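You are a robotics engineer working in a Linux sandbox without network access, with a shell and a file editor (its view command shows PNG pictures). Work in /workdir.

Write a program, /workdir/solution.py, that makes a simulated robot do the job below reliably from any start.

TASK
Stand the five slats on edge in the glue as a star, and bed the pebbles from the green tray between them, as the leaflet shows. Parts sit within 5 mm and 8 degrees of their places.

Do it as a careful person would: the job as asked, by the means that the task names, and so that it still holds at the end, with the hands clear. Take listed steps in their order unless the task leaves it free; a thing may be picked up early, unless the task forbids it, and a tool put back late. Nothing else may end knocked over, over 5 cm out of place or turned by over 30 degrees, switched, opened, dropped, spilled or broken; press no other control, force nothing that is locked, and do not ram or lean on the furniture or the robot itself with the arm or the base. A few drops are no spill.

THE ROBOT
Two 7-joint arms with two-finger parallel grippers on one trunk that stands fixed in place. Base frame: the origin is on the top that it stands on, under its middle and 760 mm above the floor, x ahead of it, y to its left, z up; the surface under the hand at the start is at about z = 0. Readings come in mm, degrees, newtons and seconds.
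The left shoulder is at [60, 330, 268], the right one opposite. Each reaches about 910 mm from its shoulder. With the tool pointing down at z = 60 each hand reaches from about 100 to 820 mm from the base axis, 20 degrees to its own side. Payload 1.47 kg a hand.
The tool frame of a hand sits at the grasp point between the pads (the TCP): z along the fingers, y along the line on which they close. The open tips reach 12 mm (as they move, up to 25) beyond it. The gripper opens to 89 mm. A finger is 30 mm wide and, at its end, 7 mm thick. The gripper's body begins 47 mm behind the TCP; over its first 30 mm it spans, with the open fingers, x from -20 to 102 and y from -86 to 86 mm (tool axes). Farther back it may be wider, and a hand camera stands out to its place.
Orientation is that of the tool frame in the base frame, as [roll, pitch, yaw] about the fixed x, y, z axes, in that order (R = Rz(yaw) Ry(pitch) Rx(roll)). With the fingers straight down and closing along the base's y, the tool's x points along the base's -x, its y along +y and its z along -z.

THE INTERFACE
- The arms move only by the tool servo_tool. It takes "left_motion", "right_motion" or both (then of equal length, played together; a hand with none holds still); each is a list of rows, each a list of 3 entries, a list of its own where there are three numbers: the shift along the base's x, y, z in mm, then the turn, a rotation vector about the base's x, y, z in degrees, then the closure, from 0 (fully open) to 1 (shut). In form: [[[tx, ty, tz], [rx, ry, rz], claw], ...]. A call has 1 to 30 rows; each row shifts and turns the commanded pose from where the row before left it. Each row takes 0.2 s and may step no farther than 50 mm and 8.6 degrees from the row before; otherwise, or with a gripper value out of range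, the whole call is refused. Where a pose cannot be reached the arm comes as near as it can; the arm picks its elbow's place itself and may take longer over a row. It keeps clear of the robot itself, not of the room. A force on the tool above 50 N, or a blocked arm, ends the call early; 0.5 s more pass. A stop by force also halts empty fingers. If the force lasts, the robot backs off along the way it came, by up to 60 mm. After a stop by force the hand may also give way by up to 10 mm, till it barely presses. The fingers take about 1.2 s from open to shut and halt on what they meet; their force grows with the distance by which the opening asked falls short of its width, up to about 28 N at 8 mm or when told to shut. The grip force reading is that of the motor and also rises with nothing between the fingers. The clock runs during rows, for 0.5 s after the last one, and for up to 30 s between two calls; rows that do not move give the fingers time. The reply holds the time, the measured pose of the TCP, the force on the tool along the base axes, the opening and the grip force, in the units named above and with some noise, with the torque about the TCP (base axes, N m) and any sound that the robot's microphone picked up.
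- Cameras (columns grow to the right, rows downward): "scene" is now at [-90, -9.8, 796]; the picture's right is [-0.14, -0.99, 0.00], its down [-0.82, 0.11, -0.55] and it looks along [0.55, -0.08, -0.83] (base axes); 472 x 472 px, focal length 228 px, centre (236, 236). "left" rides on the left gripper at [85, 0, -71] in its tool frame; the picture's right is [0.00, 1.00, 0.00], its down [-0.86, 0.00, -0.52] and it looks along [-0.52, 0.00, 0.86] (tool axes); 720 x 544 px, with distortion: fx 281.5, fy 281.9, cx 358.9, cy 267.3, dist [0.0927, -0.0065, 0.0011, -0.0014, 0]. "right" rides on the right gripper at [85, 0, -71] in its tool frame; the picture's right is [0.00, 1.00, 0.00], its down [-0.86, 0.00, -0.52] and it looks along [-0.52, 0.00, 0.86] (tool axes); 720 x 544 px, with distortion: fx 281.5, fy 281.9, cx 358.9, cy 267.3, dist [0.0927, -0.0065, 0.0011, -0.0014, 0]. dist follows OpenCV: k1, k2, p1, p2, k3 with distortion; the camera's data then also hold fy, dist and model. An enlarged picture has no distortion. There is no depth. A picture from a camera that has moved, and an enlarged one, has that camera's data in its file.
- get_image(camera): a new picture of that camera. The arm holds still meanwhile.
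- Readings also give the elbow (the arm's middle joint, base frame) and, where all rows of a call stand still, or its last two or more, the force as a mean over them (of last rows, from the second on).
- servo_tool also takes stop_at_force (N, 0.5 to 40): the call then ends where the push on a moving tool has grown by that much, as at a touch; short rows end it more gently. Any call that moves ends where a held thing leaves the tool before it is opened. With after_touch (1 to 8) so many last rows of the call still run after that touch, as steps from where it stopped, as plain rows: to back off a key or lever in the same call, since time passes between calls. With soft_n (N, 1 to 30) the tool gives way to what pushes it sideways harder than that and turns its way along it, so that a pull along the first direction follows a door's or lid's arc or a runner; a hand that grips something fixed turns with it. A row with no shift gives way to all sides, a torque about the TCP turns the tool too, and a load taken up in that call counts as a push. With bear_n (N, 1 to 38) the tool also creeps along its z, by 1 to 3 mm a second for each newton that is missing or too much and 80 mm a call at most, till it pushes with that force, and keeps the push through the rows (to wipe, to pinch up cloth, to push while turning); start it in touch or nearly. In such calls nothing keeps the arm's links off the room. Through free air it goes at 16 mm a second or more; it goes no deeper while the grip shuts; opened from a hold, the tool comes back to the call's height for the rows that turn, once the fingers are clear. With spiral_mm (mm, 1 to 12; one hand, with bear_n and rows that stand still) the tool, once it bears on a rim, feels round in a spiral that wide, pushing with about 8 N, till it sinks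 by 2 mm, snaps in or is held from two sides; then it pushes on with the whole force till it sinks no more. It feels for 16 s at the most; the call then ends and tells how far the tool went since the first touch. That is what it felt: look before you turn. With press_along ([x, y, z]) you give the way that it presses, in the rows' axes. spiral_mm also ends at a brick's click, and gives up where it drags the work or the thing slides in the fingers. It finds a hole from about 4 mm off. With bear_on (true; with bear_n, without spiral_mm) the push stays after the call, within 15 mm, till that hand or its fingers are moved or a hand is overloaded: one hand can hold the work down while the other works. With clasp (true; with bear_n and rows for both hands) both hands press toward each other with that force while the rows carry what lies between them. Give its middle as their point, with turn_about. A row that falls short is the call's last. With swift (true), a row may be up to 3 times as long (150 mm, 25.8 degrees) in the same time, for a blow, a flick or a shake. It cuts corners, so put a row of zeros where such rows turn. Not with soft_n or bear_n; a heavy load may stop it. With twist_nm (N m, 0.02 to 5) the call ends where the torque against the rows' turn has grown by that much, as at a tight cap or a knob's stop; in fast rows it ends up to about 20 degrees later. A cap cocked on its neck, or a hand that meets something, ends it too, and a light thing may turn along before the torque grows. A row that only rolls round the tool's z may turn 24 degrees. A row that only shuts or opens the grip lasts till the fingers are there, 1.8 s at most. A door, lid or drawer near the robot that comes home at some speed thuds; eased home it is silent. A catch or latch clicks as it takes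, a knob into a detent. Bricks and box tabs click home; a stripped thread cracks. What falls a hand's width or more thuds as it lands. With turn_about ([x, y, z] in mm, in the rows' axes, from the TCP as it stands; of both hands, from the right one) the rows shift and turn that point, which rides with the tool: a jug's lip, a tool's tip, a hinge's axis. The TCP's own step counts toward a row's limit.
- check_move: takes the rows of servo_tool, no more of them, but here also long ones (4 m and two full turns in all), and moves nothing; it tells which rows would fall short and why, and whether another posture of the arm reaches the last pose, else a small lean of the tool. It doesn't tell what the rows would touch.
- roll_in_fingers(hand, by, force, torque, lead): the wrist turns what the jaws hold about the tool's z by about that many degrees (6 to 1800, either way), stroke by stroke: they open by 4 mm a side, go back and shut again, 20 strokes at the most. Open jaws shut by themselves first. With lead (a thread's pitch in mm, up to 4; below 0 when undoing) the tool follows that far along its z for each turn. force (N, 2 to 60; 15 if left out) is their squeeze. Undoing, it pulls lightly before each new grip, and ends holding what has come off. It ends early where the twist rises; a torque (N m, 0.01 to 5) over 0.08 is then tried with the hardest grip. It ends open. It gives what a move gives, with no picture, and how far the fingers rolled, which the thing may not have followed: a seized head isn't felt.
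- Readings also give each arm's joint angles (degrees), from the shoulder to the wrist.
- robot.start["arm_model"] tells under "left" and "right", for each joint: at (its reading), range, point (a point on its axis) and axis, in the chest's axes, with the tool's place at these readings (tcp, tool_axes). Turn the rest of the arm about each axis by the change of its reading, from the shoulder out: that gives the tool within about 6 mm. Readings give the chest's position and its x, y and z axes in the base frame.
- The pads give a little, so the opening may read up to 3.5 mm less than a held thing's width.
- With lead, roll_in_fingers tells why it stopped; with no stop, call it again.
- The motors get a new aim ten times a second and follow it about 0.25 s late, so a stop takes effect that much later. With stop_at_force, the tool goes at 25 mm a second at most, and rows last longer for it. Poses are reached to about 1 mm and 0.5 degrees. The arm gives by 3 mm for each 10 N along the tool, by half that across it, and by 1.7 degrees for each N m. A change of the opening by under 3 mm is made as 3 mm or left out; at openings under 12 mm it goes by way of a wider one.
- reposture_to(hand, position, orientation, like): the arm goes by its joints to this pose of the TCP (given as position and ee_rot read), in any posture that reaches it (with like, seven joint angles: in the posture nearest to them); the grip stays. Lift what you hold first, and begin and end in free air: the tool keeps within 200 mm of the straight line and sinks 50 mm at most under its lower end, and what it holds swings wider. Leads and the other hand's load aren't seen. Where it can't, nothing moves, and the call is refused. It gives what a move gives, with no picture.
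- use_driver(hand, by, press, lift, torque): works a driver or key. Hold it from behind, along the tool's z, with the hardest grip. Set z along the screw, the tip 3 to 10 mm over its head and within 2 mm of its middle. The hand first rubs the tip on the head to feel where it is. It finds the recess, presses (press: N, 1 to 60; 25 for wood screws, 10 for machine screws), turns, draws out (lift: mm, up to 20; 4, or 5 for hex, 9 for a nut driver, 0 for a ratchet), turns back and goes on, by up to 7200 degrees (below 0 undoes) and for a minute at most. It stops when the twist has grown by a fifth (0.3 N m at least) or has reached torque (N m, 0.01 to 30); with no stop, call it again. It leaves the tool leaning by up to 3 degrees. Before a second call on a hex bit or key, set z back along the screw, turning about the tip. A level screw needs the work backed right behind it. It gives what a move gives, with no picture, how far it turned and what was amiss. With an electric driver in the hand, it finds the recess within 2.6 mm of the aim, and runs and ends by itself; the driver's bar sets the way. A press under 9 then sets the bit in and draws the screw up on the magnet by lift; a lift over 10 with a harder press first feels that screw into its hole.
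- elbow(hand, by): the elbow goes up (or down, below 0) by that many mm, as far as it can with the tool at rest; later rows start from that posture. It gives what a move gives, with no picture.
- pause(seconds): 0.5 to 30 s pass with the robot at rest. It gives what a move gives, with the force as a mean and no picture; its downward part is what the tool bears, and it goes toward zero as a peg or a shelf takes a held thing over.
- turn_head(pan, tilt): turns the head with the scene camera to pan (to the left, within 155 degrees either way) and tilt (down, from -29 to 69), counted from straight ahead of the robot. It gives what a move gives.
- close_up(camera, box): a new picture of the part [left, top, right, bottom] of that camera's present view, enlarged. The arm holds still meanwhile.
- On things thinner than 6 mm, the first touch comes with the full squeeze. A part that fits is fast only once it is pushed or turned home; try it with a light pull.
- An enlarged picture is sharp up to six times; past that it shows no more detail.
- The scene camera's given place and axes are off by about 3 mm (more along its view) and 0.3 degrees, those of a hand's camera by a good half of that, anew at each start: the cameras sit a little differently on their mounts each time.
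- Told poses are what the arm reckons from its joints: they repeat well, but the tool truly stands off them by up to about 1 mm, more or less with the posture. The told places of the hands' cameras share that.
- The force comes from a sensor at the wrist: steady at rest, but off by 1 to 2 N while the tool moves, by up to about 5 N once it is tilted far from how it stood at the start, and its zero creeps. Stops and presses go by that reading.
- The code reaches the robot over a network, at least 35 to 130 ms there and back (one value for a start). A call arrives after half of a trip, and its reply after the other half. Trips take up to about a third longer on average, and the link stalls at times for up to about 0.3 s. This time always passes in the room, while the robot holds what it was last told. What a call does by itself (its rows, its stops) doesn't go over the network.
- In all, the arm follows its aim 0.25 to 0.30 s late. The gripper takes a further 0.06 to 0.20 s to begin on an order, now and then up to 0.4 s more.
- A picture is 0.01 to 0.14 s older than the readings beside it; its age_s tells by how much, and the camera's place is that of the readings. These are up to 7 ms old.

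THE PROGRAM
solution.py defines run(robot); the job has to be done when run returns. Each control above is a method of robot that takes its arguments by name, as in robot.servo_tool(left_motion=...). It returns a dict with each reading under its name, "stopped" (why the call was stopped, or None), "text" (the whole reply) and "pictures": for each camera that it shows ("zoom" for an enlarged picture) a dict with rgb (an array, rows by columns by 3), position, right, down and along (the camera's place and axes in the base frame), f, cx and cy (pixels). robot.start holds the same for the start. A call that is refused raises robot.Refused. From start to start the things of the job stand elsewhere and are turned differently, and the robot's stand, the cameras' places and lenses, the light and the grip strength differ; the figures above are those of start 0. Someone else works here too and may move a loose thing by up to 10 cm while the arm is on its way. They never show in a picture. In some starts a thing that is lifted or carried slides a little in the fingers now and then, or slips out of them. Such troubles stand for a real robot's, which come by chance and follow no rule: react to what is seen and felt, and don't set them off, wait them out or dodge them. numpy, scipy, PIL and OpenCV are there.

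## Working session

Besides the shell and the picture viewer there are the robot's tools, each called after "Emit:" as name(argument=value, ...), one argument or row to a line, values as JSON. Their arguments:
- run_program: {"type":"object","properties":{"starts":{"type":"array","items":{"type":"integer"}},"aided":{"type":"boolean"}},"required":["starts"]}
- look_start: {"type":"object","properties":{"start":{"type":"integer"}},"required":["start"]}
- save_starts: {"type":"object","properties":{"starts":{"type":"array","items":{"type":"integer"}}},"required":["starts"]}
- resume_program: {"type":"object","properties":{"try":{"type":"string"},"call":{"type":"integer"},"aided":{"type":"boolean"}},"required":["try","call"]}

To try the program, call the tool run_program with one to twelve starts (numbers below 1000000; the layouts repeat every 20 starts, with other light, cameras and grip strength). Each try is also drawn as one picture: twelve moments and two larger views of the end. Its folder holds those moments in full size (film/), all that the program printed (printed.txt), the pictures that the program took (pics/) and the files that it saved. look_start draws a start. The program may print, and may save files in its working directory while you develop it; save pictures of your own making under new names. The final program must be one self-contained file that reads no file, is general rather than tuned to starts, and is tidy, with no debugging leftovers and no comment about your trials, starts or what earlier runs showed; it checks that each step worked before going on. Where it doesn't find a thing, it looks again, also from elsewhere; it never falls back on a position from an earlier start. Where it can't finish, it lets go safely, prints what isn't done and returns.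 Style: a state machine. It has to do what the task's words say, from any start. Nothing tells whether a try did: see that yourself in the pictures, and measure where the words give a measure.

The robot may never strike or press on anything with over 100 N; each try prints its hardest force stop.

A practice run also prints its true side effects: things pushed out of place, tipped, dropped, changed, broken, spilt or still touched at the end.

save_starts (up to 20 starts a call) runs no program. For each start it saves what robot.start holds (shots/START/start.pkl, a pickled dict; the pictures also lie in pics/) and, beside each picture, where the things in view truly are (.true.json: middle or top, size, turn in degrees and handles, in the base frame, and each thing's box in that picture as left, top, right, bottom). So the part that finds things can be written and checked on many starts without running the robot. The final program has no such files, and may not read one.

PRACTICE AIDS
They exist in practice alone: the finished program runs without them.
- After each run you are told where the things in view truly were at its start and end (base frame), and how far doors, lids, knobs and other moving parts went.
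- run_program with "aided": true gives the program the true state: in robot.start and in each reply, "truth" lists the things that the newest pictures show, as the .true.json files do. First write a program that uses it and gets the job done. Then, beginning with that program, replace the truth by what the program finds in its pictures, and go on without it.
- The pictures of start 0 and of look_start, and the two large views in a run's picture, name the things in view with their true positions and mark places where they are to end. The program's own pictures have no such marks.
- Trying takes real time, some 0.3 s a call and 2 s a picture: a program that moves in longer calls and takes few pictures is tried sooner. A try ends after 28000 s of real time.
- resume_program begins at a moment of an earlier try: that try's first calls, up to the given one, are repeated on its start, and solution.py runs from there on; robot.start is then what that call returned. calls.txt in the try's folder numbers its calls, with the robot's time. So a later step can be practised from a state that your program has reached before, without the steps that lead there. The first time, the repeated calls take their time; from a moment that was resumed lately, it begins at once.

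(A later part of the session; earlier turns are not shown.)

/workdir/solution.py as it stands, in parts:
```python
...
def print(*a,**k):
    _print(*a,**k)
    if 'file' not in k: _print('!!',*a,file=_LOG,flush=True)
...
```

```bash
cd /workdir && sed -n 700,1100p core.py
```

```text
            point = turned((offset, (across[ends[0]] + across[ends[1]]) / 2), angle)
            grasps += [Grasp(np.append(point, angle + flip), width, 4.5, gap, cost + extra + flip / 1200)
                       for flip in (0, 180) for gap, extra in ((4.0, 0.0), (1.8, 1.5))]
    return grasps


def slat_grasps(slat):
    """Ways to hold a slat on edge by its faces, or a flat one by its edges with room for a second hand."""
    if slat.upright:
        holds = [(offset, flip, lift, abs(offset) / 12 + shallow) for offset in np.arange(-40.0, 41.0, 8.0)
                 for flip in (0, 180) for lift, shallow in ((10.0, 0.0), (15.0, 2.0))]
    else:
        holds = [(offset * side, 90 + 90 * side, 2.0, abs(offset - 32) / 8)
                 for offset in (24.0, 32.0, 40.0, 48.0) for side in (1, -1)]
    return [Grasp(np.array([offset, 0.0, flip]), 2 * slat.half[1], lift, gap, cost + narrow)
            for offset, flip, lift, cost in holds for gap, narrow in ((6.0, 0.0), (3.0, 1.0))]


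def tools_over(pose, grasps):
    poses = np.array([grasp.pose for grasp in grasps])
    return np.column_stack([to_world(pose, poses[:, :2]), pose[2] + poses[:, 2]])


def rate_grasps(arm, grasps, pose, floor, around, openings, wanted, least):
    """What it costs to have the fingers down at a part in this pose, for each grasp."""
    tools, lifts = tools_over(pose, grasps), np.array([grasp.lift for grasp in grasps])
    room = np.zeros(len(grasps))
    for lift in set(lifts):
        room[lifts == lift] = around.finger_room(tools[lifts == lift], openings[lifts == lift], floor + lift)
    costs = arm.strain(tools) + around.distrust(tools) + np.maximum(wanted - room, 0) ** 2 * 1.4 / wanted
    return np.where(around.hand_fits(tools) & (room > least), costs, np.inf)


def usable_grasps(arm, part, around):
    """The grasps with which the fingers get at the part where it lies, with what that costs."""
    grasps = slat_grasps(part) if part.kind == "slat" else pebble_grasps(part)
    openings = np.array([grasp.width + 2 * grasp.gap for grasp in grasps])
    costs = rate_grasps(arm, grasps, part.pose, part.floor, around, openings, 2.5, -0.3)
    return [replace(grasp, cost=grasp.cost + cost) for grasp, cost in zip(grasps, costs) if cost < np.inf]


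def best_move(arm, grasps, goals, floor, around):
    """The cheapest way to set a part down at one of the goals (x, y, yaw, cost), or None."""
    moves = []
    openings = np.array([grasp.width + 2 * RELEASE_GAP for grasp in grasps])
    for goal in np.array(goals) if grasps else ():
        costs = rate_grasps(arm, grasps, goal[:3], floor, around, openings, 1.5, -1.0)
        costs += goal[3] + np.array([grasp.cost for grasp in grasps])
        moves.append(Move(costs.min(), grasps[costs.argmin()], goal[:3], floor))
    return cheapest(moves)


def way_out(arm, slat, around):
    """Where to drag a slat that lies flat on the table, so that the fingers have room on both its sides."""
    grasps, z = slat_grasps(slat), slat.floor + slat.height / 2
    openings = np.array([grasp.width + 2 * grasp.gap for grasp in grasps])
    room = np.minimum(around.distances(slat.outline(), z), 0.0)
    goals = []
    for way in heading(np.r_[around.board[2] + np.arange(0.0, 360.0, 15.0), slat.pose[2], slat.pose[2] + 180]):
        scrape = 0.0
        for distance in np.arange(5.0, 81.0, 5.0):
            goal = slat.pose + np.append(distance * way, 0.0)
            scrape = max(scrape, (room - around.distances(slat.outline() + distance * way, z)).max())
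            if scrape > 5:
                break
            cost = rate_grasps(arm, grasps, goal, slat.floor, around, openings, 6.0, -9.0).min()
            sideways = abs(way @ heading(slat.pose[2] + 90))
            goals.append((cost + 2 * scrape + distance / 40 * (1 + 3 * sideways), goal))
    return min(goals, key=lambda goal: goal[0])[1]


def cheapest(moves):
    return min((move for move in moves if move and move.cost < np.inf), key=lambda move: move.cost, default=None)


# ---------------------------------------------------------------- moving

class Trouble(Exception):
    """A step did not go as meant."""


def orientation(yaw, tilt=0.0, roll=0.0):
    return Rotation.from_euler("ZYX", [yaw, tilt, roll], degrees=True).as_matrix() @ DOWN


class Arm:
    """One arm. Its pose is the measured one, with the yaw counted on through the wrist's range."""

    def __init__(self, robot, side):
        self.robot, self.side = robot, side
        self.sign = 1 if side == "left" else -1
        self.shoulder = np.array([60.0, 330.0 * self.sign, 268.0])
        self.take_reading(robot.start)
        self.asked = self.opening
        self.lens = robot.start["pictures"][side]
        self.camera_bias = self.lens["position"] - (self.pose[:3] + self.rotation @ MOUNT)
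        self.mount_error = None
        self.first_posture = robot.start[side + "_joint angles"]
        self.stuck = False
        self.white = np.percentile(self.lens["rgb"].reshape(-1, 3), 90, axis=0)

    @property
    def opening(self):
        return self.reading[self.side + "_opening"]

    def bearing(self, points):
        return np.degrees(np.arctan2(points[..., 1] - self.shoulder[1], points[..., 0] - self.shoulder[0]))

    def strain(self, tools):
        """A cost for tool poses that bring the wrist near the end of its range."""
        return np.maximum(1 - np.abs(wrap(tools[..., 2] - self.bearing(tools))) / 25, 0) * 0.6

    def take_reading(self, reading):
        self.reading = reading
        self.rotation = Rotation.from_euler("xyz", reading[self.side + "_ee_rot"], degrees=True).as_matrix()
        yaw, tilt, roll = Rotation.from_matrix(self.rotation @ DOWN).as_euler("ZYX", degrees=True)
        position = np.array(reading[self.side + "_position"], float)
        wound = self.bearing(position) + 180 + self.sign * reading[self.side + "_joint angles"][6]
        self.pose = np.append(position, (wound + wrap(yaw - wound), tilt, roll))

    def play(self, steps, opening=None, **limits):
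        self.asked = self.asked if opening is None else opening
        claw = float(np.clip(1 - self.asked / FULL_OPENING, 0, 1))
        rows = [[list(map(float, shift)), list(map(float, turn)), claw] for shift, turn in steps]
        self.take_reading(self.robot.servo_tool(**{self.side + "_motion": rows}, **limits))

    def follow(self, poses, opening=None, **limits):
        """Plays one row for each pose. Tells whether the arm went all the way untouched."""
        for first in range(0, len(poses), 30):
            steps, position, rotation = [], self.pose[:3], self.rotation
            for pose in poses[first:first + 30]:
                turn = orientation(*pose[3:]) @ rotation.T
                steps.append((pose[:3] - position, Rotation.from_matrix(turn).as_rotvec(degrees=True)))
                position, rotation = pose[:3], turn @ rotation
            self.play(steps, opening, **limits)
            askew = np.degrees(Rotation.from_matrix(self.rotation @ rotation.T).magnitude())
            if self.reading["stopped"] or np.linalg.norm(self.pose[:3] - position) > 4 or askew > 2.5:
                return False
        return True

    def line(self, start, end, step):
        count = max(1, int(np.ceil(max(np.linalg.norm(end[:3] - start[:3]) / step,
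                                       np.linalg.norm(end[3:] - start[3:]) / 8.0))))
        return list(start + (end - start) * np.arange(1, count + 1)[:, None] / count)

    def travel(self, x, y, z, yaw, tilt=0.0, roll=0.0, opening=None, step=35.0):
        """Goes over to a pose at the greater of both heights, keeping off the back."""
        for _ in range(3):
            bearing = self.bearing(np.array([x, y]))
            wound = self.pose[3] + wrap(yaw - self.pose[3]) - bearing
            end = np.array([x, y, z, bearing + (wound if -12 < wound < 372 else wound % 360), tilt, roll])
            start, over = self.pose.copy(), end.copy()
            start[2] = over[2] = max(self.pose[2], z, CARRY_Z)
            level = self.line(start, over, step)
            for pose in level[:-1]:
                pose[0] = min(pose[0], BACK_LIMIT - turned(HAND_CORNERS, pose[3])[:, 0].max())
            poses, last = [], self.pose
            for pose in [start, *level, end]:
                if np.abs(pose - last).max() > 0.01:
                    poses += self.line(last, pose, step + 10)
                last = pose
            if self.follow(poses + [end], opening):
                return
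            if self.reading["stopped"]:
                break
        self.stuck = not self.reading["stopped"]
        raise Trouble(f"the {self.side} arm did not get there: {self.reading['stopped'] or 'out of reach'}")

    def rise(self, z, step=8.0):
        if z > self.pose[2] and not self.follow(self.line(self.pose, np.r_[self.pose[:2], z, self.pose[3:]], step)):
            raise Trouble(f"the {self.side} arm was stopped as it rose: {self.reading['stopped']}")

    def sink(self, tool, z, step, force):
        """Goes straight down to z at this plane pose. Tells whether it touched something on the way."""
        end = np.array([*tool[:2], z, self.pose[3] + wrap(tool[2] - self.pose[3]), 0.0, 0.0])
        start = np.r_[end[:2], self.pose[2], end[3:]]
        return not self.follow(self.line(self.pose, start, step) + self.line(start, end, step), stop_at_force=force)

    def reach(self, distance, step, **limits):
        """Goes along the fingers, or back. Tells whether it went all the way untouched."""
        end = self.pose + np.r_[self.rotation[:, 2] * distance, 0, 0, 0]
        return self.follow(self.line(self.pose, end, step) + [end], **limits)

    def grip(self, opening, **limits):
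        for _ in range(2):
            self.play([np.zeros((2, 3))], opening, **limits)

    def holds(self):
        return self.asked == 0 and self.opening > 3.5

    def keep_elbow_up(self):
        elbow = (self.reading[self.side + "_elbow"] - self.shoulder)[:2]
        if abs(turned(elbow, -self.bearing(self.pose))[1]) > 70 and self.pose[2] > CARRY_Z - 15:
            self.take_reading(self.robot.elbow(hand=self.side, by=300))

    def view(self, picture):
        view = View(picture, picture["position"], self.white)
        view.position -= self.camera_bias + (0 if self.mount_error is None else self.mount_error @ view.axes)
        return view

    def look(self, centre=None, half=None, z=GLUE_Z, yaw=0.0):
        """A picture from where the hand is: the whole of it, or enlarged on a patch."""
        if centre is None:
            return self.view(self.robot.get_image(camera=self.side)["pictures"][self.side])
        aim = View(self.lens, self.pose[:3] + self.rotation @ MOUNT, 1.0)
        aim.axes = MOUNT_AXES @ self.rotation.T
        pixels = aim.pixels(at_height(grid(centre, half, min(half) / 4, yaw), z)).reshape(-1, 2)
        size = aim.image.shape[1::-1]
        box = np.r_[np.clip(pixels.min(0), 0, size), np.clip(pixels.max(0) + 1, 0, size)]
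        return self.view(self.robot.close_up(camera=self.side, box=[int(v) for v in box])["pictures"]["zoom"])

    def hold_camera(self, point, z, tilt=20.0):
        """Brings the camera straight over a point, from a side where the wrist keeps off the shoulder."""
        def position(yaw):
            return np.append(point[:2], z) - orientation(yaw, tilt) @ MOUNT

        def awkwardness(yaw):
            wrist = position(yaw) - WRIST_LENGTH * orientation(yaw, tilt)[:, 2]
            return abs(yaw - LOOK_YAW) + 9 * max(0.0, 245 - np.linalg.norm(wrist - self.shoulder))

        self.keep_elbow_up()
        yaw = min(np.arange(30.0, 331.0, 30.0), key=awkwardness)
        self.travel(*position(yaw), yaw, tilt, opening=None if self.holds() else FULL_OPENING)

    def calibrate(self, board):
        """Finds how the camera sits on the hand, from the fingertips seen against the glue."""
        errors = []
        for shift in (50.0, 35.0, 20.0):
            self.travel(board[0] + shift, board[1], CARRY_Z, LOOK_YAW, opening=FULL_OPENING)
            zoom = self.robot.close_up(camera=self.side, box=[180, 220, 540, 400])["pictures"]["zoom"]
            errors.append(fingertips(self.view(zoom)) - TIPS_IN_CAMERA)
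        error = np.median(errors, 0)
        if np.linalg.norm(error) > 12:
            raise Trouble(f"the {self.side} camera does not show the fingertips where they belong")
        self.mount_error = error

    def unwind(self):
        """Brings an arm whose joints have run to their ends, or flipped, back to an easy posture."""
        self.stuck = False
        self.follow(self.line(self.pose, np.r_[self.pose[:2], max(self.pose[2], 220.0), self.pose[3:]], 30.0))
        self.take_reading(self.robot.reposture_to(hand=self.side, position=[380.0, 270.0 * self.sign, 290.0],
                                                  orientation=[180.0, 0.0, 180.0], like=self.first_posture))

    def park(self):
        spot = np.array([330.0, 450.0 * self.sign, 270.0])
        if np.linalg.norm(self.pose[:3] - spot) > 10:
            self.travel(*spot, LOOK_YAW, opening=FULL_OPENING)


# ---------------------------------------------------------------- the job

class State(Enum):
    PREPARE = auto()
    REVIEW = auto()
    FIND = auto()
    PLAN = auto()
    PICK = auto()
    DRAG = auto()
    ROLL = auto()
    STAND_UP = auto()
    CARRY = auto()
    SET_DOWN = auto()
    RECOVER = auto()
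    FINISH = auto()
    END = auto()


class Job:
    def __init__(self, robot):
        self.robot = robot
        self.arms = {side: Arm(robot, side) for side in ("left", "right")}
        self.arm = None  # the arm at work
        self.places = [Place(step, kind, np.array(pose))
                       for step, (kind, poses) in enumerate(LEAFLET) for pose in poses]
        self.board = self.tray = None
        self.rack = NO_RACK  # as much of it as showed round the latest slat
        self.on_board, self.off_board = [], []  # the parts in the latest looks
        self.strays = []  # those on the board that are not in a place
        self.open_places = []  # of the step in hand
        self.leads = []  # (kind, point): where a part was lost or set aside
        self.mishaps = []  # tool poses at which the fingers met something or took no hold
        self.part = self.move = self.held_width = None
        self.doubted = None  # where a part last failed to show between the fingers
        self.balked = False  # the held part has met something where it was to be set aside
        self.prepared = self.inspected = False
        self.picks = self.troubles = 0
        self.misses = 0  # failed picks in a row
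        self.rolls = 0  # how often a pebble has been rolled since the last one was placed
        self.roll_way = 90.0  # on the board

    def run(self):
        state = State.PREPARE
        while state is not State.END:
            try:
                state = getattr(self, state.name.lower())()
            except (Trouble, self.robot.Refused) as trouble:
                print(f"{state.name}: {trouble}")
                self.troubles += 1
                state = (State.END if state is State.FINISH else
                         State.FINISH if self.troubles > MOST_TROUBLES else State.RECOVER)

    # ---- looking

    @property
    def other_arm(self):
        return self.arms["right" if self.arm.side == "left" else "left"]

    def use(self, side):
        """Puts this arm to work and the other one out of its way. Tells whether that was a change."""
        changed = self.arm is not self.arms[side]
        if changed:
            self.arm = self.arms[side]
            self.other_arm.park()
        return changed

    def floor_at(self, view, pose, reach):
        """The height that a part rests on. One that reaches out both ways from its middle may bridge a gap."""
        if box_distance(to_frame(self.board, pose[:2]), BOARD_EDGES[:2]) < 0:
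            return GLUE_Z
        if self.tray is not None and box_distance(to_frame(self.tray, pose[:2]), TRAY_HALF) < 0:
            return TRAY_Z
        halves = to_world(pose, np.linspace([(0, 0)] * 2, [(reach, 0), (-reach, 0)], 10))
        room = np.minimum(rack_distance(find_rack(view, pose), halves),
                          box_distance(to_frame(self.board, halves), BOARD_EDGES[:2]))
        return RACK_Z if (room.min(0) < 0).all() else TABLE_Z

    def board_guesses(self):
        """Where the board may be: where it was, then as it shows from high up."""
        if self.board is not None:
            yield self.board
        for lookout in ((360, 0), (330, -130), (330, 130), (400, 0)):
            self.arm.hold_camera(lookout, 430.0)
            board = find_board(self.arm.look(), np.array([360.0, lookout[1]]), (130, 200))
            if board is not None:
                yield board

    def locate_board(self):
        """Measures the board from above and gives that view."""
        for guess in self.board_guesses():
            if self.arm.mount_error is None:
                self.arm.calibrate(guess)
            self.arm.hold_camera(guess, 310.0)
            view = self.arm.look(guess, (125, 125))
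            board = fit_board(view, guess)
            if board is not None:
                for part in self.on_board:
                    part.pose = compose(board, relative(self.board, part.pose))
                self.board = board
                return view
        raise Trouble("the glued board is not to be seen")

    def look_closely(self, part):
        """The part as it shows from straight above, or None."""
        if part.kind == "slat":
            self.arm.hold_camera(part.pose, 250.0, tilt=10.0)
            view = self.arm.look(part.pose, (85, 85))
            self.rack = find_rack(view, part.pose)
            seen = find_slats(view, part.pose, (25, 25), self.floor_at, [part] if part.floor == GLUE_Z else [], 0.52)
            return min(seen, key=lambda slat: apart(slat.pose, part.pose), default=None)
        self.arm.hold_camera(part.pose, 205.0, tilt=8.0)
        view = self.arm.look(part.pose, (22, 22), part.floor + 8)
        seen = fit_pebble(view, part.kind, part.pose, part.floor)
        if not seen.exact:
            traced = trace_pebble(view, part.kind, part.pose, part.floor)
            seen = traced if traced.fit > min(seen.fit, 0.55) else seen
        return seen if seen.fit > (0.2 if seen.exact else 0.5) and apart(seen.pose, part.pose) < 5 else None

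    def look_over(self, centre, half):
        self.arm.hold_camera(centre, 130 + 1.5 * max(half))
        return self.arm.look(centre, np.add(half, 20))

    def tray_guesses(self):
        """Where the green tray may be: where it was, then as it shows from high up."""
        if self.tray is not None:
            yield self.tray
        for lookout in ((400, self.board[1] - 250), (350, self.board[1] - 350), (450, self.board[1] - 150)):
            self.arm.hold_camera(lookout, 430.0)
            tray = find_tray(self.arm.look(), lookout, (220, 300))
            if tray is not None:
                yield tray

    def locate_tray(self):
        """Measures the green tray from above and gives that view and its region."""
        for guess in self.tray_guesses():
            half = np.abs(turned(TRAY_HALF * [(1, 1), (1, -1)], guess[2])).max(0)
            view = self.look_over(guess, half)
            tray = find_tray(view, guess, half + 20)
            if tray is not None:
                self.tray = tray
                return view, tray[:2], half
        raise Trouble("the green tray is not to be seen")

    def note_lead(self, point):
        """Keeps in mind that the part at hand is to be looked for near this point."""
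        others = [(kind, old) for kind, old in self.leads if kind != self.part.kind or apart(old, point) > 50]
        self.leads = [(self.part.kind, np.array(point[:2]))] + others

    def stock_views(self, kind):
        """Views, with their regions, in which to look for a part: the likeliest first."""
        for lead in [lead for lead in self.leads if lead[0] == kind]:
            yield self.look_over(lead[1], (110, 110)), lead[1], (110, 110)
```

```bash
cd /workdir && sed -n 1100,1502p core.py
```

```text
            yield self.look_over(lead[1], (110, 110)), lead[1], (110, 110)
            self.leads = [other for other in self.leads if other is not lead]
        if kind == "slat":
            rack = self.board[:2] + (10, 240), (130, 150)
            yield self.look_over(*rack), *rack
        else:
            yield self.locate_tray()
        for y in sorted((-330, -120, 90, 300), key=lambda y: abs(y - 60 * self.arm.sign)):
            for x in (90, -120):
                region = self.board[:2] + (x, y), (115, 125)
                yield self.look_over(*region), *region

    def take_stock(self, view):
        """Settles what lies on the board, and what lies in each place."""
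        known = self.on_board
        expected = known + [Part(place.kind, compose(self.board, place.pose), GLUE_Z)
                            for place in self.places if place.tries and place.part is None]
        slats = find_slats(view, self.board, (100, 100), self.floor_at,
                           [part for part in expected if part.kind == "slat"])
        pebbles = find_pebbles(view, self.board, (105, 105), self.floor_at,
                               [part for part in expected if part.kind != "slat"], slats)
        self.on_board = [slat for slat in slats if slat.floor == GLUE_Z]
        for pebble in pebbles:
            seen = next((old for old in known
                         if old.exact and old.kind == pebble.kind and apart(old.pose, pebble.pose) < 1.5), None)
            if seen is None and pebble.floor == GLUE_Z:
                seen = self.look_closely(pebble)
            if seen is not None:
                pose = np.append(pebble.pose[:2], seen.pose[2]) if seen.exact else seen.pose
                self.on_board.append(replace(seen, pose=pose))
        for part in known:
            if all(part.gap(other) > -3 for other in self.on_board):
                seen = self.look_closely(part)
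                if seen is not None and seen.floor == GLUE_Z:
                    self.on_board = distinct(self.on_board + [seen])
        for place in self.places:
            place.judge(self.board, self.on_board)

    # ---- planning

    def surroundings(self, *without):
        parts = [part for part in self.on_board + self.off_board if part not in without]
        return Surroundings(parts, self.board, self.rack, self.tray, self.mishaps)

    def goals_for(self, part, place, around):
        """Free poses close to a place, with what it costs to be that far off it."""
        pose = compose(self.board, place.pose)
        steps, flips = ((0.6, 1.2), (0, 180)) if place.kind == "slat" else ((1.1, 2.2, 3.1), (0,))
        outline, goals = replace(part, pose=pose).outline(), []
        for nudge in [np.zeros(2)] + [step * heading(angle) for step in steps for angle in range(0, 360, 30)]:
            shift = turned(place.ease, self.board[2]) + nudge
            room = around.room(outline + shift, GLUE_Z + 8).min()
            if room > (0 if place.kind == "slat" else 1) and np.linalg.norm(shift) < 3.15:
                cost = 0.3 * nudge @ nudge + max(0.0, 2.2 - room) ** 2
                goals += [(*(pose[:2] + shift), pose[2] + flip, cost) for flip in flips]
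        return goals

    def lies_wrong(self, part):
        """Whether it leans or lies on its side, or on its back while there is hope of turning it over."""
        return not part.exact or not part.upright and self.rolls < MOST_ROLLS

    def move_to_place(self, part, grasps, around):
        """The best way straight to an open place, or None."""
        moves = []
        for place in () if self.lies_wrong(part) else self.open_places:
            if place.kind == part.kind and place.part in (None, self.part):
                move = best_move(self.arm, grasps, self.goals_for(part, place, around), GLUE_Z, around)
                moves.append(move and replace(move, place=place))
                if move and (move.cost < 2 or part.kind == "slat"):
                    break
        return cheapest(moves)

    def move_aside(self, part, grasps, around):
        """The best way to a free spot: in the tray, or in front of the board for slats and pebbles to be rolled."""
        if part.kind == "slat":
            goals = [(*to_world(self.board, (x, 0)), self.board[2] + yaw, -x / 20)
                     for x in (-128, -160, -192) for yaw in (90, -90)]
            goals = [goal for goal in goals if around.distances(np.array([goal[:2]]), 0.0)[0] > 20]
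            return best_move(self.arm, grasps, goals, TABLE_Z, around)
        if self.lies_wrong(part):
            spots = to_world(self.board, LANE + [(0, 0), (0, 50), (0, -50)])
            spot = spots[around.distances(spots, 0.0).argmax()]
            goals = [(*spot, part.pose[2] - part.askew(self.board[2]) + flip, flip / 90) for flip in (0, 180)]
            return best_move(self.arm, grasps, goals, TABLE_Z, around)
        spots = to_world(self.tray, grid((0, 0), TRAY_HALF - (70, 70), 4.0).reshape(-1, 2))
        spot = spots[around.distances(spots, GLUE_Z + 1).argmax()]
        goals = [(*spot, part.pose[2] + turn, abs(turn) / 200) for turn in range(-135, 181, 45)]
        return best_move(self.arm, grasps, goals, TRAY_Z, around)

    def may_roll(self, pebble, around):
        """Whether a pebble lies across the lane in front of the board, clear of others."""
        return (box_distance(to_frame(self.board, pebble.pose[:2]) - LANE, LANE_HALF) < 0
                and abs(pebble.askew(self.board[2])) < 40
                and around.distances(pebble.pose[None, :2], 0.0)[0] > 40)

    def make_room(self):
        """The neighbour to take away so that the fingers get at the part, or None."""
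        def rank(other):
            still_stuck = not usable_grasps(self.arm, self.part, self.surroundings(self.part, other))
            return still_stuck, other.kind == "slat", other.gap(self.part)

        return min((other for other in self.on_board + self.off_board
                    if other is not self.part and other.gap(self.part) < 20
                    and usable_grasps(self.arm, other, self.surroundings(other))), key=rank, default=None)

    def doubt_neighbours(self):
        """Counts a try for a place that is blocked, and has the parts round it judged strictly again."""
        for blocked in self.open_places[:1]:
            blocked.tries += 2
            for place in self.places:
                place.done = place.done and apart(place.pose, blocked.pose) > 60

    # ---- handling

    def tool_over(self, pose):
        return compose(pose, self.move.grasp.pose)

    def tool_height(self, floor):
        return floor + self.move.grasp.lift + TIP_REACH

    def check_hold(self):
        if not self.arm.holds():
            raise Trouble(f"the {self.part.kind} part has left the fingers")
        if self.move.place is not None and abs(self.arm.opening - self.held_width) > 2:
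            raise Trouble(f"the {self.part.kind} part has turned in the fingers")

    def lower(self, tool, z):
        """Lowers the held part till it rests. Tells how far above z that is."""
        for depth, step, force in ((-3, 2.5, 2.5), (3, 0.6, 1.5), (10, 1.0, 1.5)):
            if self.arm.sink(tool, z - depth, step, force):
                break
        return self.arm.pose[2] - z

    def let_go(self):
        self.arm.grip(self.arm.opening + 2 * RELEASE_GAP + 1)
        self.held_width = None
        self.arm.rise(CARRY_Z)

    # ---- states

    def prepare(self):
        """Tunes both hands' cameras on the bare glue."""
        for side in ("right", "left"):
            self.use(side)
            glue = self.locate_board().colours(at_height(grid(self.board, (80, 60), 3.0, self.board[2]), GLUE_Z))
            self.arm.white = self.arm.white * np.median(glue, (0, 1))
        self.prepared = True
        return State.REVIEW

    def review(self):
        """Measures the board and all on it, and settles which places come next."""
        self.take_stock(self.locate_board())
        todo = [place for place in self.places if not place.done and place.tries < MOST_TRIES]
        if not todo and not self.inspected:
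            self.inspected = True
            self.on_board = [replace(part, exact=False) for part in self.on_board]
            return State.REVIEW
        if not todo or self.picks >= MOST_PICKS:
            return State.FINISH
        settled = [place.part for place in self.places if place not in todo]
        self.strays = [part for part in self.on_board if part not in settled]
        self.open_places = [place for place in todo if place.step == todo[0].step]
        return State.FIND

    def find(self):
        """Chooses the part: one that lies amiss on the board, else one from the stock."""
        self.part = min(self.strays, key=lambda part: part.kind == "slat", default=None)
        kind = (self.part or self.open_places[0]).kind
        if self.use("left" if kind == "slat" else "right"):
            self.locate_board()
        if self.part is not None:
            return State.PLAN
        for view, centre, half in self.stock_views(kind):
            found = (find_slats(view, centre, half, self.floor_at) if kind == "slat" else
                     find_pebbles(view, centre, half, self.floor_at, slats=self.on_board))
            found = [part for part in found if part.floor != GLUE_Z]
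            self.off_board = found + [part for part in self.off_board if box_distance(part.pose[:2] - centre, half) > 0]
            choices = [part for part in found if part.kind == kind]
            for part in sorted(choices, key=lambda part: (part.fit < 0.7, apart(part.pose, self.board))):
                seen = self.look_closely(part)
                if seen is not None and seen.floor != GLUE_Z:
                    self.off_board = [other for other in self.off_board if other.gap(seen) > -3 and other is not part]
                    self.off_board.append(seen)
                    self.part = seen
                    return State.PLAN
        self.open_places[0].tries += 4
        raise Trouble(f"no {kind} part is to be found")

    def plan(self):
        """Settles the grasp and the goal. A part that cannot go straight to a place is set aside first."""
        part, around = self.part, self.surroundings(self.part)
        grasps = usable_grasps(self.arm, part, around)
        flat_slat = part.kind == "slat" and not part.upright
        if flat_slat and part.floor == TABLE_Z and (not grasps or self.misses % 3 == 2):
            return State.DRAG
        if part.kind != "slat" and self.lies_wrong(part) and self.may_roll(part, around):
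            return State.ROLL
        hemmed_in = not grasps or self.misses % 4 == 3 and part.kind != "slat"
        neighbour = self.make_room() if hemmed_in else None
        if neighbour is not None:
            part, around = neighbour, self.surroundings(neighbour)
            self.part, self.open_places, grasps = part, [], usable_grasps(self.arm, part, around)
        elif not grasps:
            self.open_places[0].tries += 2
            raise Trouble(f"the fingers have no room at the {part.kind} part")
        if part.kind == "slat" and not part.upright:
            grasp = min(grasps, key=lambda grasp: grasp.cost)
            self.move = Move(grasp.cost, grasp, part.pose, part.floor)
            return State.PICK
        wanted = part.floor != GLUE_Z and self.open_places and not self.lies_wrong(part)
        self.move = self.move_to_place(part, grasps, around)
        if self.move is None or self.move.cost > 4 and part.kind != "slat":
            aside = self.move_aside(part, grasps, around)
            if aside and (self.move or wanted):
                moved = replace(part, pose=aside.goal, floor=aside.floor)
                onward = self.move_to_place(moved, usable_grasps(self.arm, moved, around), around)
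                aside = onward and replace(aside, cost=aside.cost + onward.cost + 1.5)
            self.move = cheapest([self.move, aside])
        if self.move is None:
            self.doubt_neighbours()
            raise Trouble(f"there is no room to set the {part.kind} part down")
        return State.PICK

    def pick(self):
        arm, part, grasp = self.arm, self.part, self.move.grasp
        tool = self.tool_over(part.pose)
        arm.travel(*tool[:2], CARRY_Z, tool[2], opening=grasp.width + 2 * grasp.gap)
        if part.kind == "slat":
            seen = fit_slat(arm.look(part.pose, (66, 24), part.floor + part.height, part.pose[2]), part, 4.0)
        else:
            fit = fit_pebble if part.traced is None else trace_pebble
            seen = fit(arm.look(part.pose, (22, 22), part.floor + 8), part.kind, part.pose, part.floor)
        least, reach = (0.5, 4.5) if part.kind == "slat" else (0.1, 2.8)
        if seen.fit > least and apart(seen.pose, part.pose) < reach:
            part.pose = seen.pose if part.kind == "slat" else part.pose
        elif self.doubted is None or apart(self.doubted, part.pose) > 2.5:
            self.doubted = part.pose
            raise Trouble(f"the {part.kind} part does not show where it was")
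        tool, z = self.tool_over(part.pose), self.tool_height(part.floor)
        arm.travel(*tool[:2], CARRY_Z, tool[2])
        self.mishaps.append(tool)
        self.misses += 1
        if arm.sink(tool, z + 14, 4.0, 2.5) or arm.sink(tool, z, 3.0, 2.5):
            if arm.pose[2] > z + 4:
                raise Trouble(f"a finger met something beside the {part.kind} part")
            arm.rise(arm.pose[2] + 1)
        arm.grip(0.0)
        if not arm.holds() or abs(arm.opening + 1 - grasp.width) > (4 if part.exact else 14):
            raise Trouble(f"the fingers closed to {arm.opening} mm on a width of {grasp.width:.1f} mm")
        self.mishaps.pop()
        self.picks += 1
        self.misses, self.balked, self.held_width = 0, False, arm.opening
        self.on_board = [other for other in self.on_board if other is not part]
        self.off_board = [other for other in self.off_board if other is not part]
        arm.rise(CARRY_Z)
        self.check_hold()
        return State.STAND_UP if part.kind == "slat" and not part.upright else State.CARRY

    def drag(self):
        """Draws a slat that lies flat between rack and board into the open, under the shut fingertips."""
        arm, slat = self.arm, self.part
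        goal = way_out(arm, slat, self.surroundings(slat))
        yaw = wrap(slat.pose[2], 180)
        self.picks += 1
        self.misses = 0
        self.note_lead(goal)
        arm.travel(*slat.pose[:2], CARRY_Z, yaw, opening=0.0)
        if not arm.sink((*slat.pose[:2], yaw), slat.height + TIP_REACH - 4, 2.5, 2.5):
            raise Trouble("the fingertips did not meet the slat")
        arm.follow(arm.line(arm.pose, np.r_[goal[:2], arm.pose[2:]], 2.5), bear_n=4.0)
        arm.rise(CARRY_Z)
        return State.REVIEW

    def roll(self):
        """Rolls a pebble along the lane, with the fingertips on it like two rails.

        One on its side is rolled on. One on its back may go only one way, so the ways take turns.
        """
        arm, pebble = self.arm, self.part
        if pebble.traced is None:
            self.roll_way = -self.roll_way
        way = self.board[2] + self.roll_way + pebble.askew(self.board[2])
        tilt = ROLL_TILTS[self.rolls % len(ROLL_TILTS)]
        length = np.ptp(pebble.outline() @ heading(way + 90))
        top = np.append(pebble.pose[:2], PEBBLE_HEIGHT[pebble.kind])
        start = top + orientation(way, tilt) @ (PAD_HALF - 5, 0, -TIP_REACH - 20)
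        self.picks += 1
        self.rolls += 1
        self.note_lead(pebble.pose)
        arm.travel(*start, way, tilt, opening=0.61 * length)
        if arm.reach(30.0, 2.0, stop_at_force=2.5):
            raise Trouble(f"the fingertips did not meet the {pebble.kind} pebble")
        end = arm.pose + np.r_[ROLL_STROKE * heading(way), 0, 0, 0, 0]
        arm.follow([arm.pose] * 2 + arm.line(arm.pose, end, 1.55), bear_n=5.0)
        arm.reach(-3.0, 1.5)
        arm.grip(length + 10)
        arm.rise(CARRY_Z)
        return State.REVIEW

    def stand_up(self):
        """Passes a slat that was taken flat to the other hand, which takes it by its faces."""
        giver, taker, grasp = self.arm, self.other_arm, self.move.grasp
        middle = np.array(HANDOVER)
        offsets = abs(grasp.pose[0]), abs(grasp.pose[0]) - 64
        depths = TIP_REACH + grasp.lift - SLAT_THICKNESS / 2, TIP_REACH + 10 - SLAT_HEIGHT / 2 + 45
        turns = (180.0, 0.0, 45.0 * giver.sign), (0.0, 0.0, 45.0 * giver.sign)
        for arm, offset, depth, turn, opening in zip((giver, taker), offsets, depths, turns, (None, 34.0)):
            position = middle + (offset, 0, 0) - depth * orientation(*turn)[:, 2]
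            arm.travel(*position, *turn, opening=opening, step=25.0)
            arm.travel(*position, *turn)
            self.check_hold()
        if taker.reach(45.0, 3.0, stop_at_force=3.0):
            taker.grip(0.0, soft_n=3.0)
        if not taker.holds() or taker.opening > SLAT_THICKNESS + 3:
            taker.grip(34.0)
            taker.reach(-45.0, 6.0)
            raise Trouble("the second hand took no hold of the slat")
        giver.grip(SLAT_HEIGHT + 14)
        self.arm, self.held_width = taker, taker.opening
        self.part = replace(self.part, upright=True)
        self.move.grasp = Grasp(np.array([offsets[1], 0.0, 0.0]), SLAT_THICKNESS, 10.0, 6.0, 0.0)
        giver.reach(-45.0, 6.0)
        giver.park()
        taker.unwind()
        return State.RECOVER

    def carry(self):
        """Takes the part over its goal, and makes sure that the board is still there."""
        tool = self.tool_over(self.move.goal)
        self.arm.travel(*tool[:2], CARRY_Z, tool[2], step=25.0)
        self.check_hold()
        if self.move.place is not None:
            goal = relative(self.board, self.move.goal)
            board = register(self.arm.look(), self.board, [part for part in self.on_board if part.kind == "slat"])
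            if board is None:
                self.locate_board()
                self.move.goal = compose(self.board, goal)
            else:
                self.move.goal[:2] += 0.7 * (to_world(board, goal[:2]) - self.move.goal[:2])
        tool = self.tool_over(self.move.goal)
        self.arm.travel(*tool[:2], CARRY_Z, tool[2], step=25.0)
        return State.SET_DOWN

    def set_down(self):
        part, move = self.part, self.move
        tool = self.tool_over(move.goal)
        above = self.lower(tool, self.tool_height(move.floor))
        self.check_hold()
        if move.place is not None:
            move.place.tries += 1
            self.rolls = 0
            if above > 6:
                self.mishaps.append(tool)
                raise Trouble(f"the {part.kind} part came to rest {above:.0f} mm above the glue")
        if move.floor == GLUE_Z:
            self.on_board.append(Part(part.kind, move.goal, GLUE_Z))
        else:
            self.off_board.append(replace(part, pose=move.goal, floor=move.floor))
            if above > 8 and not self.balked:
                self.balked = True
                raise Trouble(f"the {part.kind} part came to rest on something as it was set aside")
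            if move.floor != TRAY_Z:
                self.note_lead(move.goal)
        self.let_go()
        return State.REVIEW

    def recover(self):
        """Gets the hand clear, and has what it holds set aside."""
        if not self.prepared:
            return State.PREPARE
        if self.held_width is not None and not self.arm.holds():
            self.held_width = None
            self.note_lead(self.arm.pose)
        if self.held_width is None and self.arm.pose[2] < CARRY_Z - 15:
            self.arm.grip(max(self.arm.asked, self.arm.opening + 4))
        self.arm.rise(CARRY_Z)
        for arm in self.arms.values():
            if arm.stuck:
                arm.unwind()
        self.other_arm.park()
        if self.held_width is None:
            return State.REVIEW
        aside = self.move_aside(self.part, [self.move.grasp], self.surroundings(self.part))
        self.move = aside or Move(0.0, self.move.grasp, self.part.pose, self.part.floor)
        return State.CARRY

    def finish(self):
        missing = [place for place in self.places if not place.done]
        for place in missing:
            print(f"Not done: the {place.kind} part at {place.pose[:2].round().tolist()} on the board.")
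        if not missing:
            print("The star is complete.")
        if self.held_width is not None and self.recover() is State.CARRY:
            self.carry()
            self.lower(self.tool_over(self.move.goal), self.tool_height(self.move.floor))
            self.let_go()
        for arm in self.arms.values():
            arm.park()
        return State.END


def run(robot):
    Job(robot).run()
```

```bash
cd /workdir && python - <<'E'
import ast,re
src=open('core.py').read()
t=ast.parse(src)
names=set()
for n in ast.walk(t):
    if isinstance(n,(ast.FunctionDef,ast.ClassDef)): names.add(n.name)
for n in t.body:
    if isinstance(n,ast.Assign):
        for x in ast.walk(n.targets[0]):
            if isinstance(x,ast.Name): names.add(x.id)
for n in ast.walk(t):
    if isinstance(n,ast.Attribute) and isinstance(n.ctx,ast.Store): names.add(n.attr)
for n in sorted(names):
    c=len(re.findall(r'\b'+n+r'\b',src))
    if c<2: print(n,c)
E
python -m pyflakes core.py 2>/dev/null; cp core.py solution.py; cp core.py tmp/core_040.py; python -c "import solution"; ls runs | tail -5
```

```text
find 1
finish 1
pick 1
plan 1
prepare 1
review 1
set_down 1
stand_up 1
037_start53
037_start57
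037_start62
038_start57
039_start57
```

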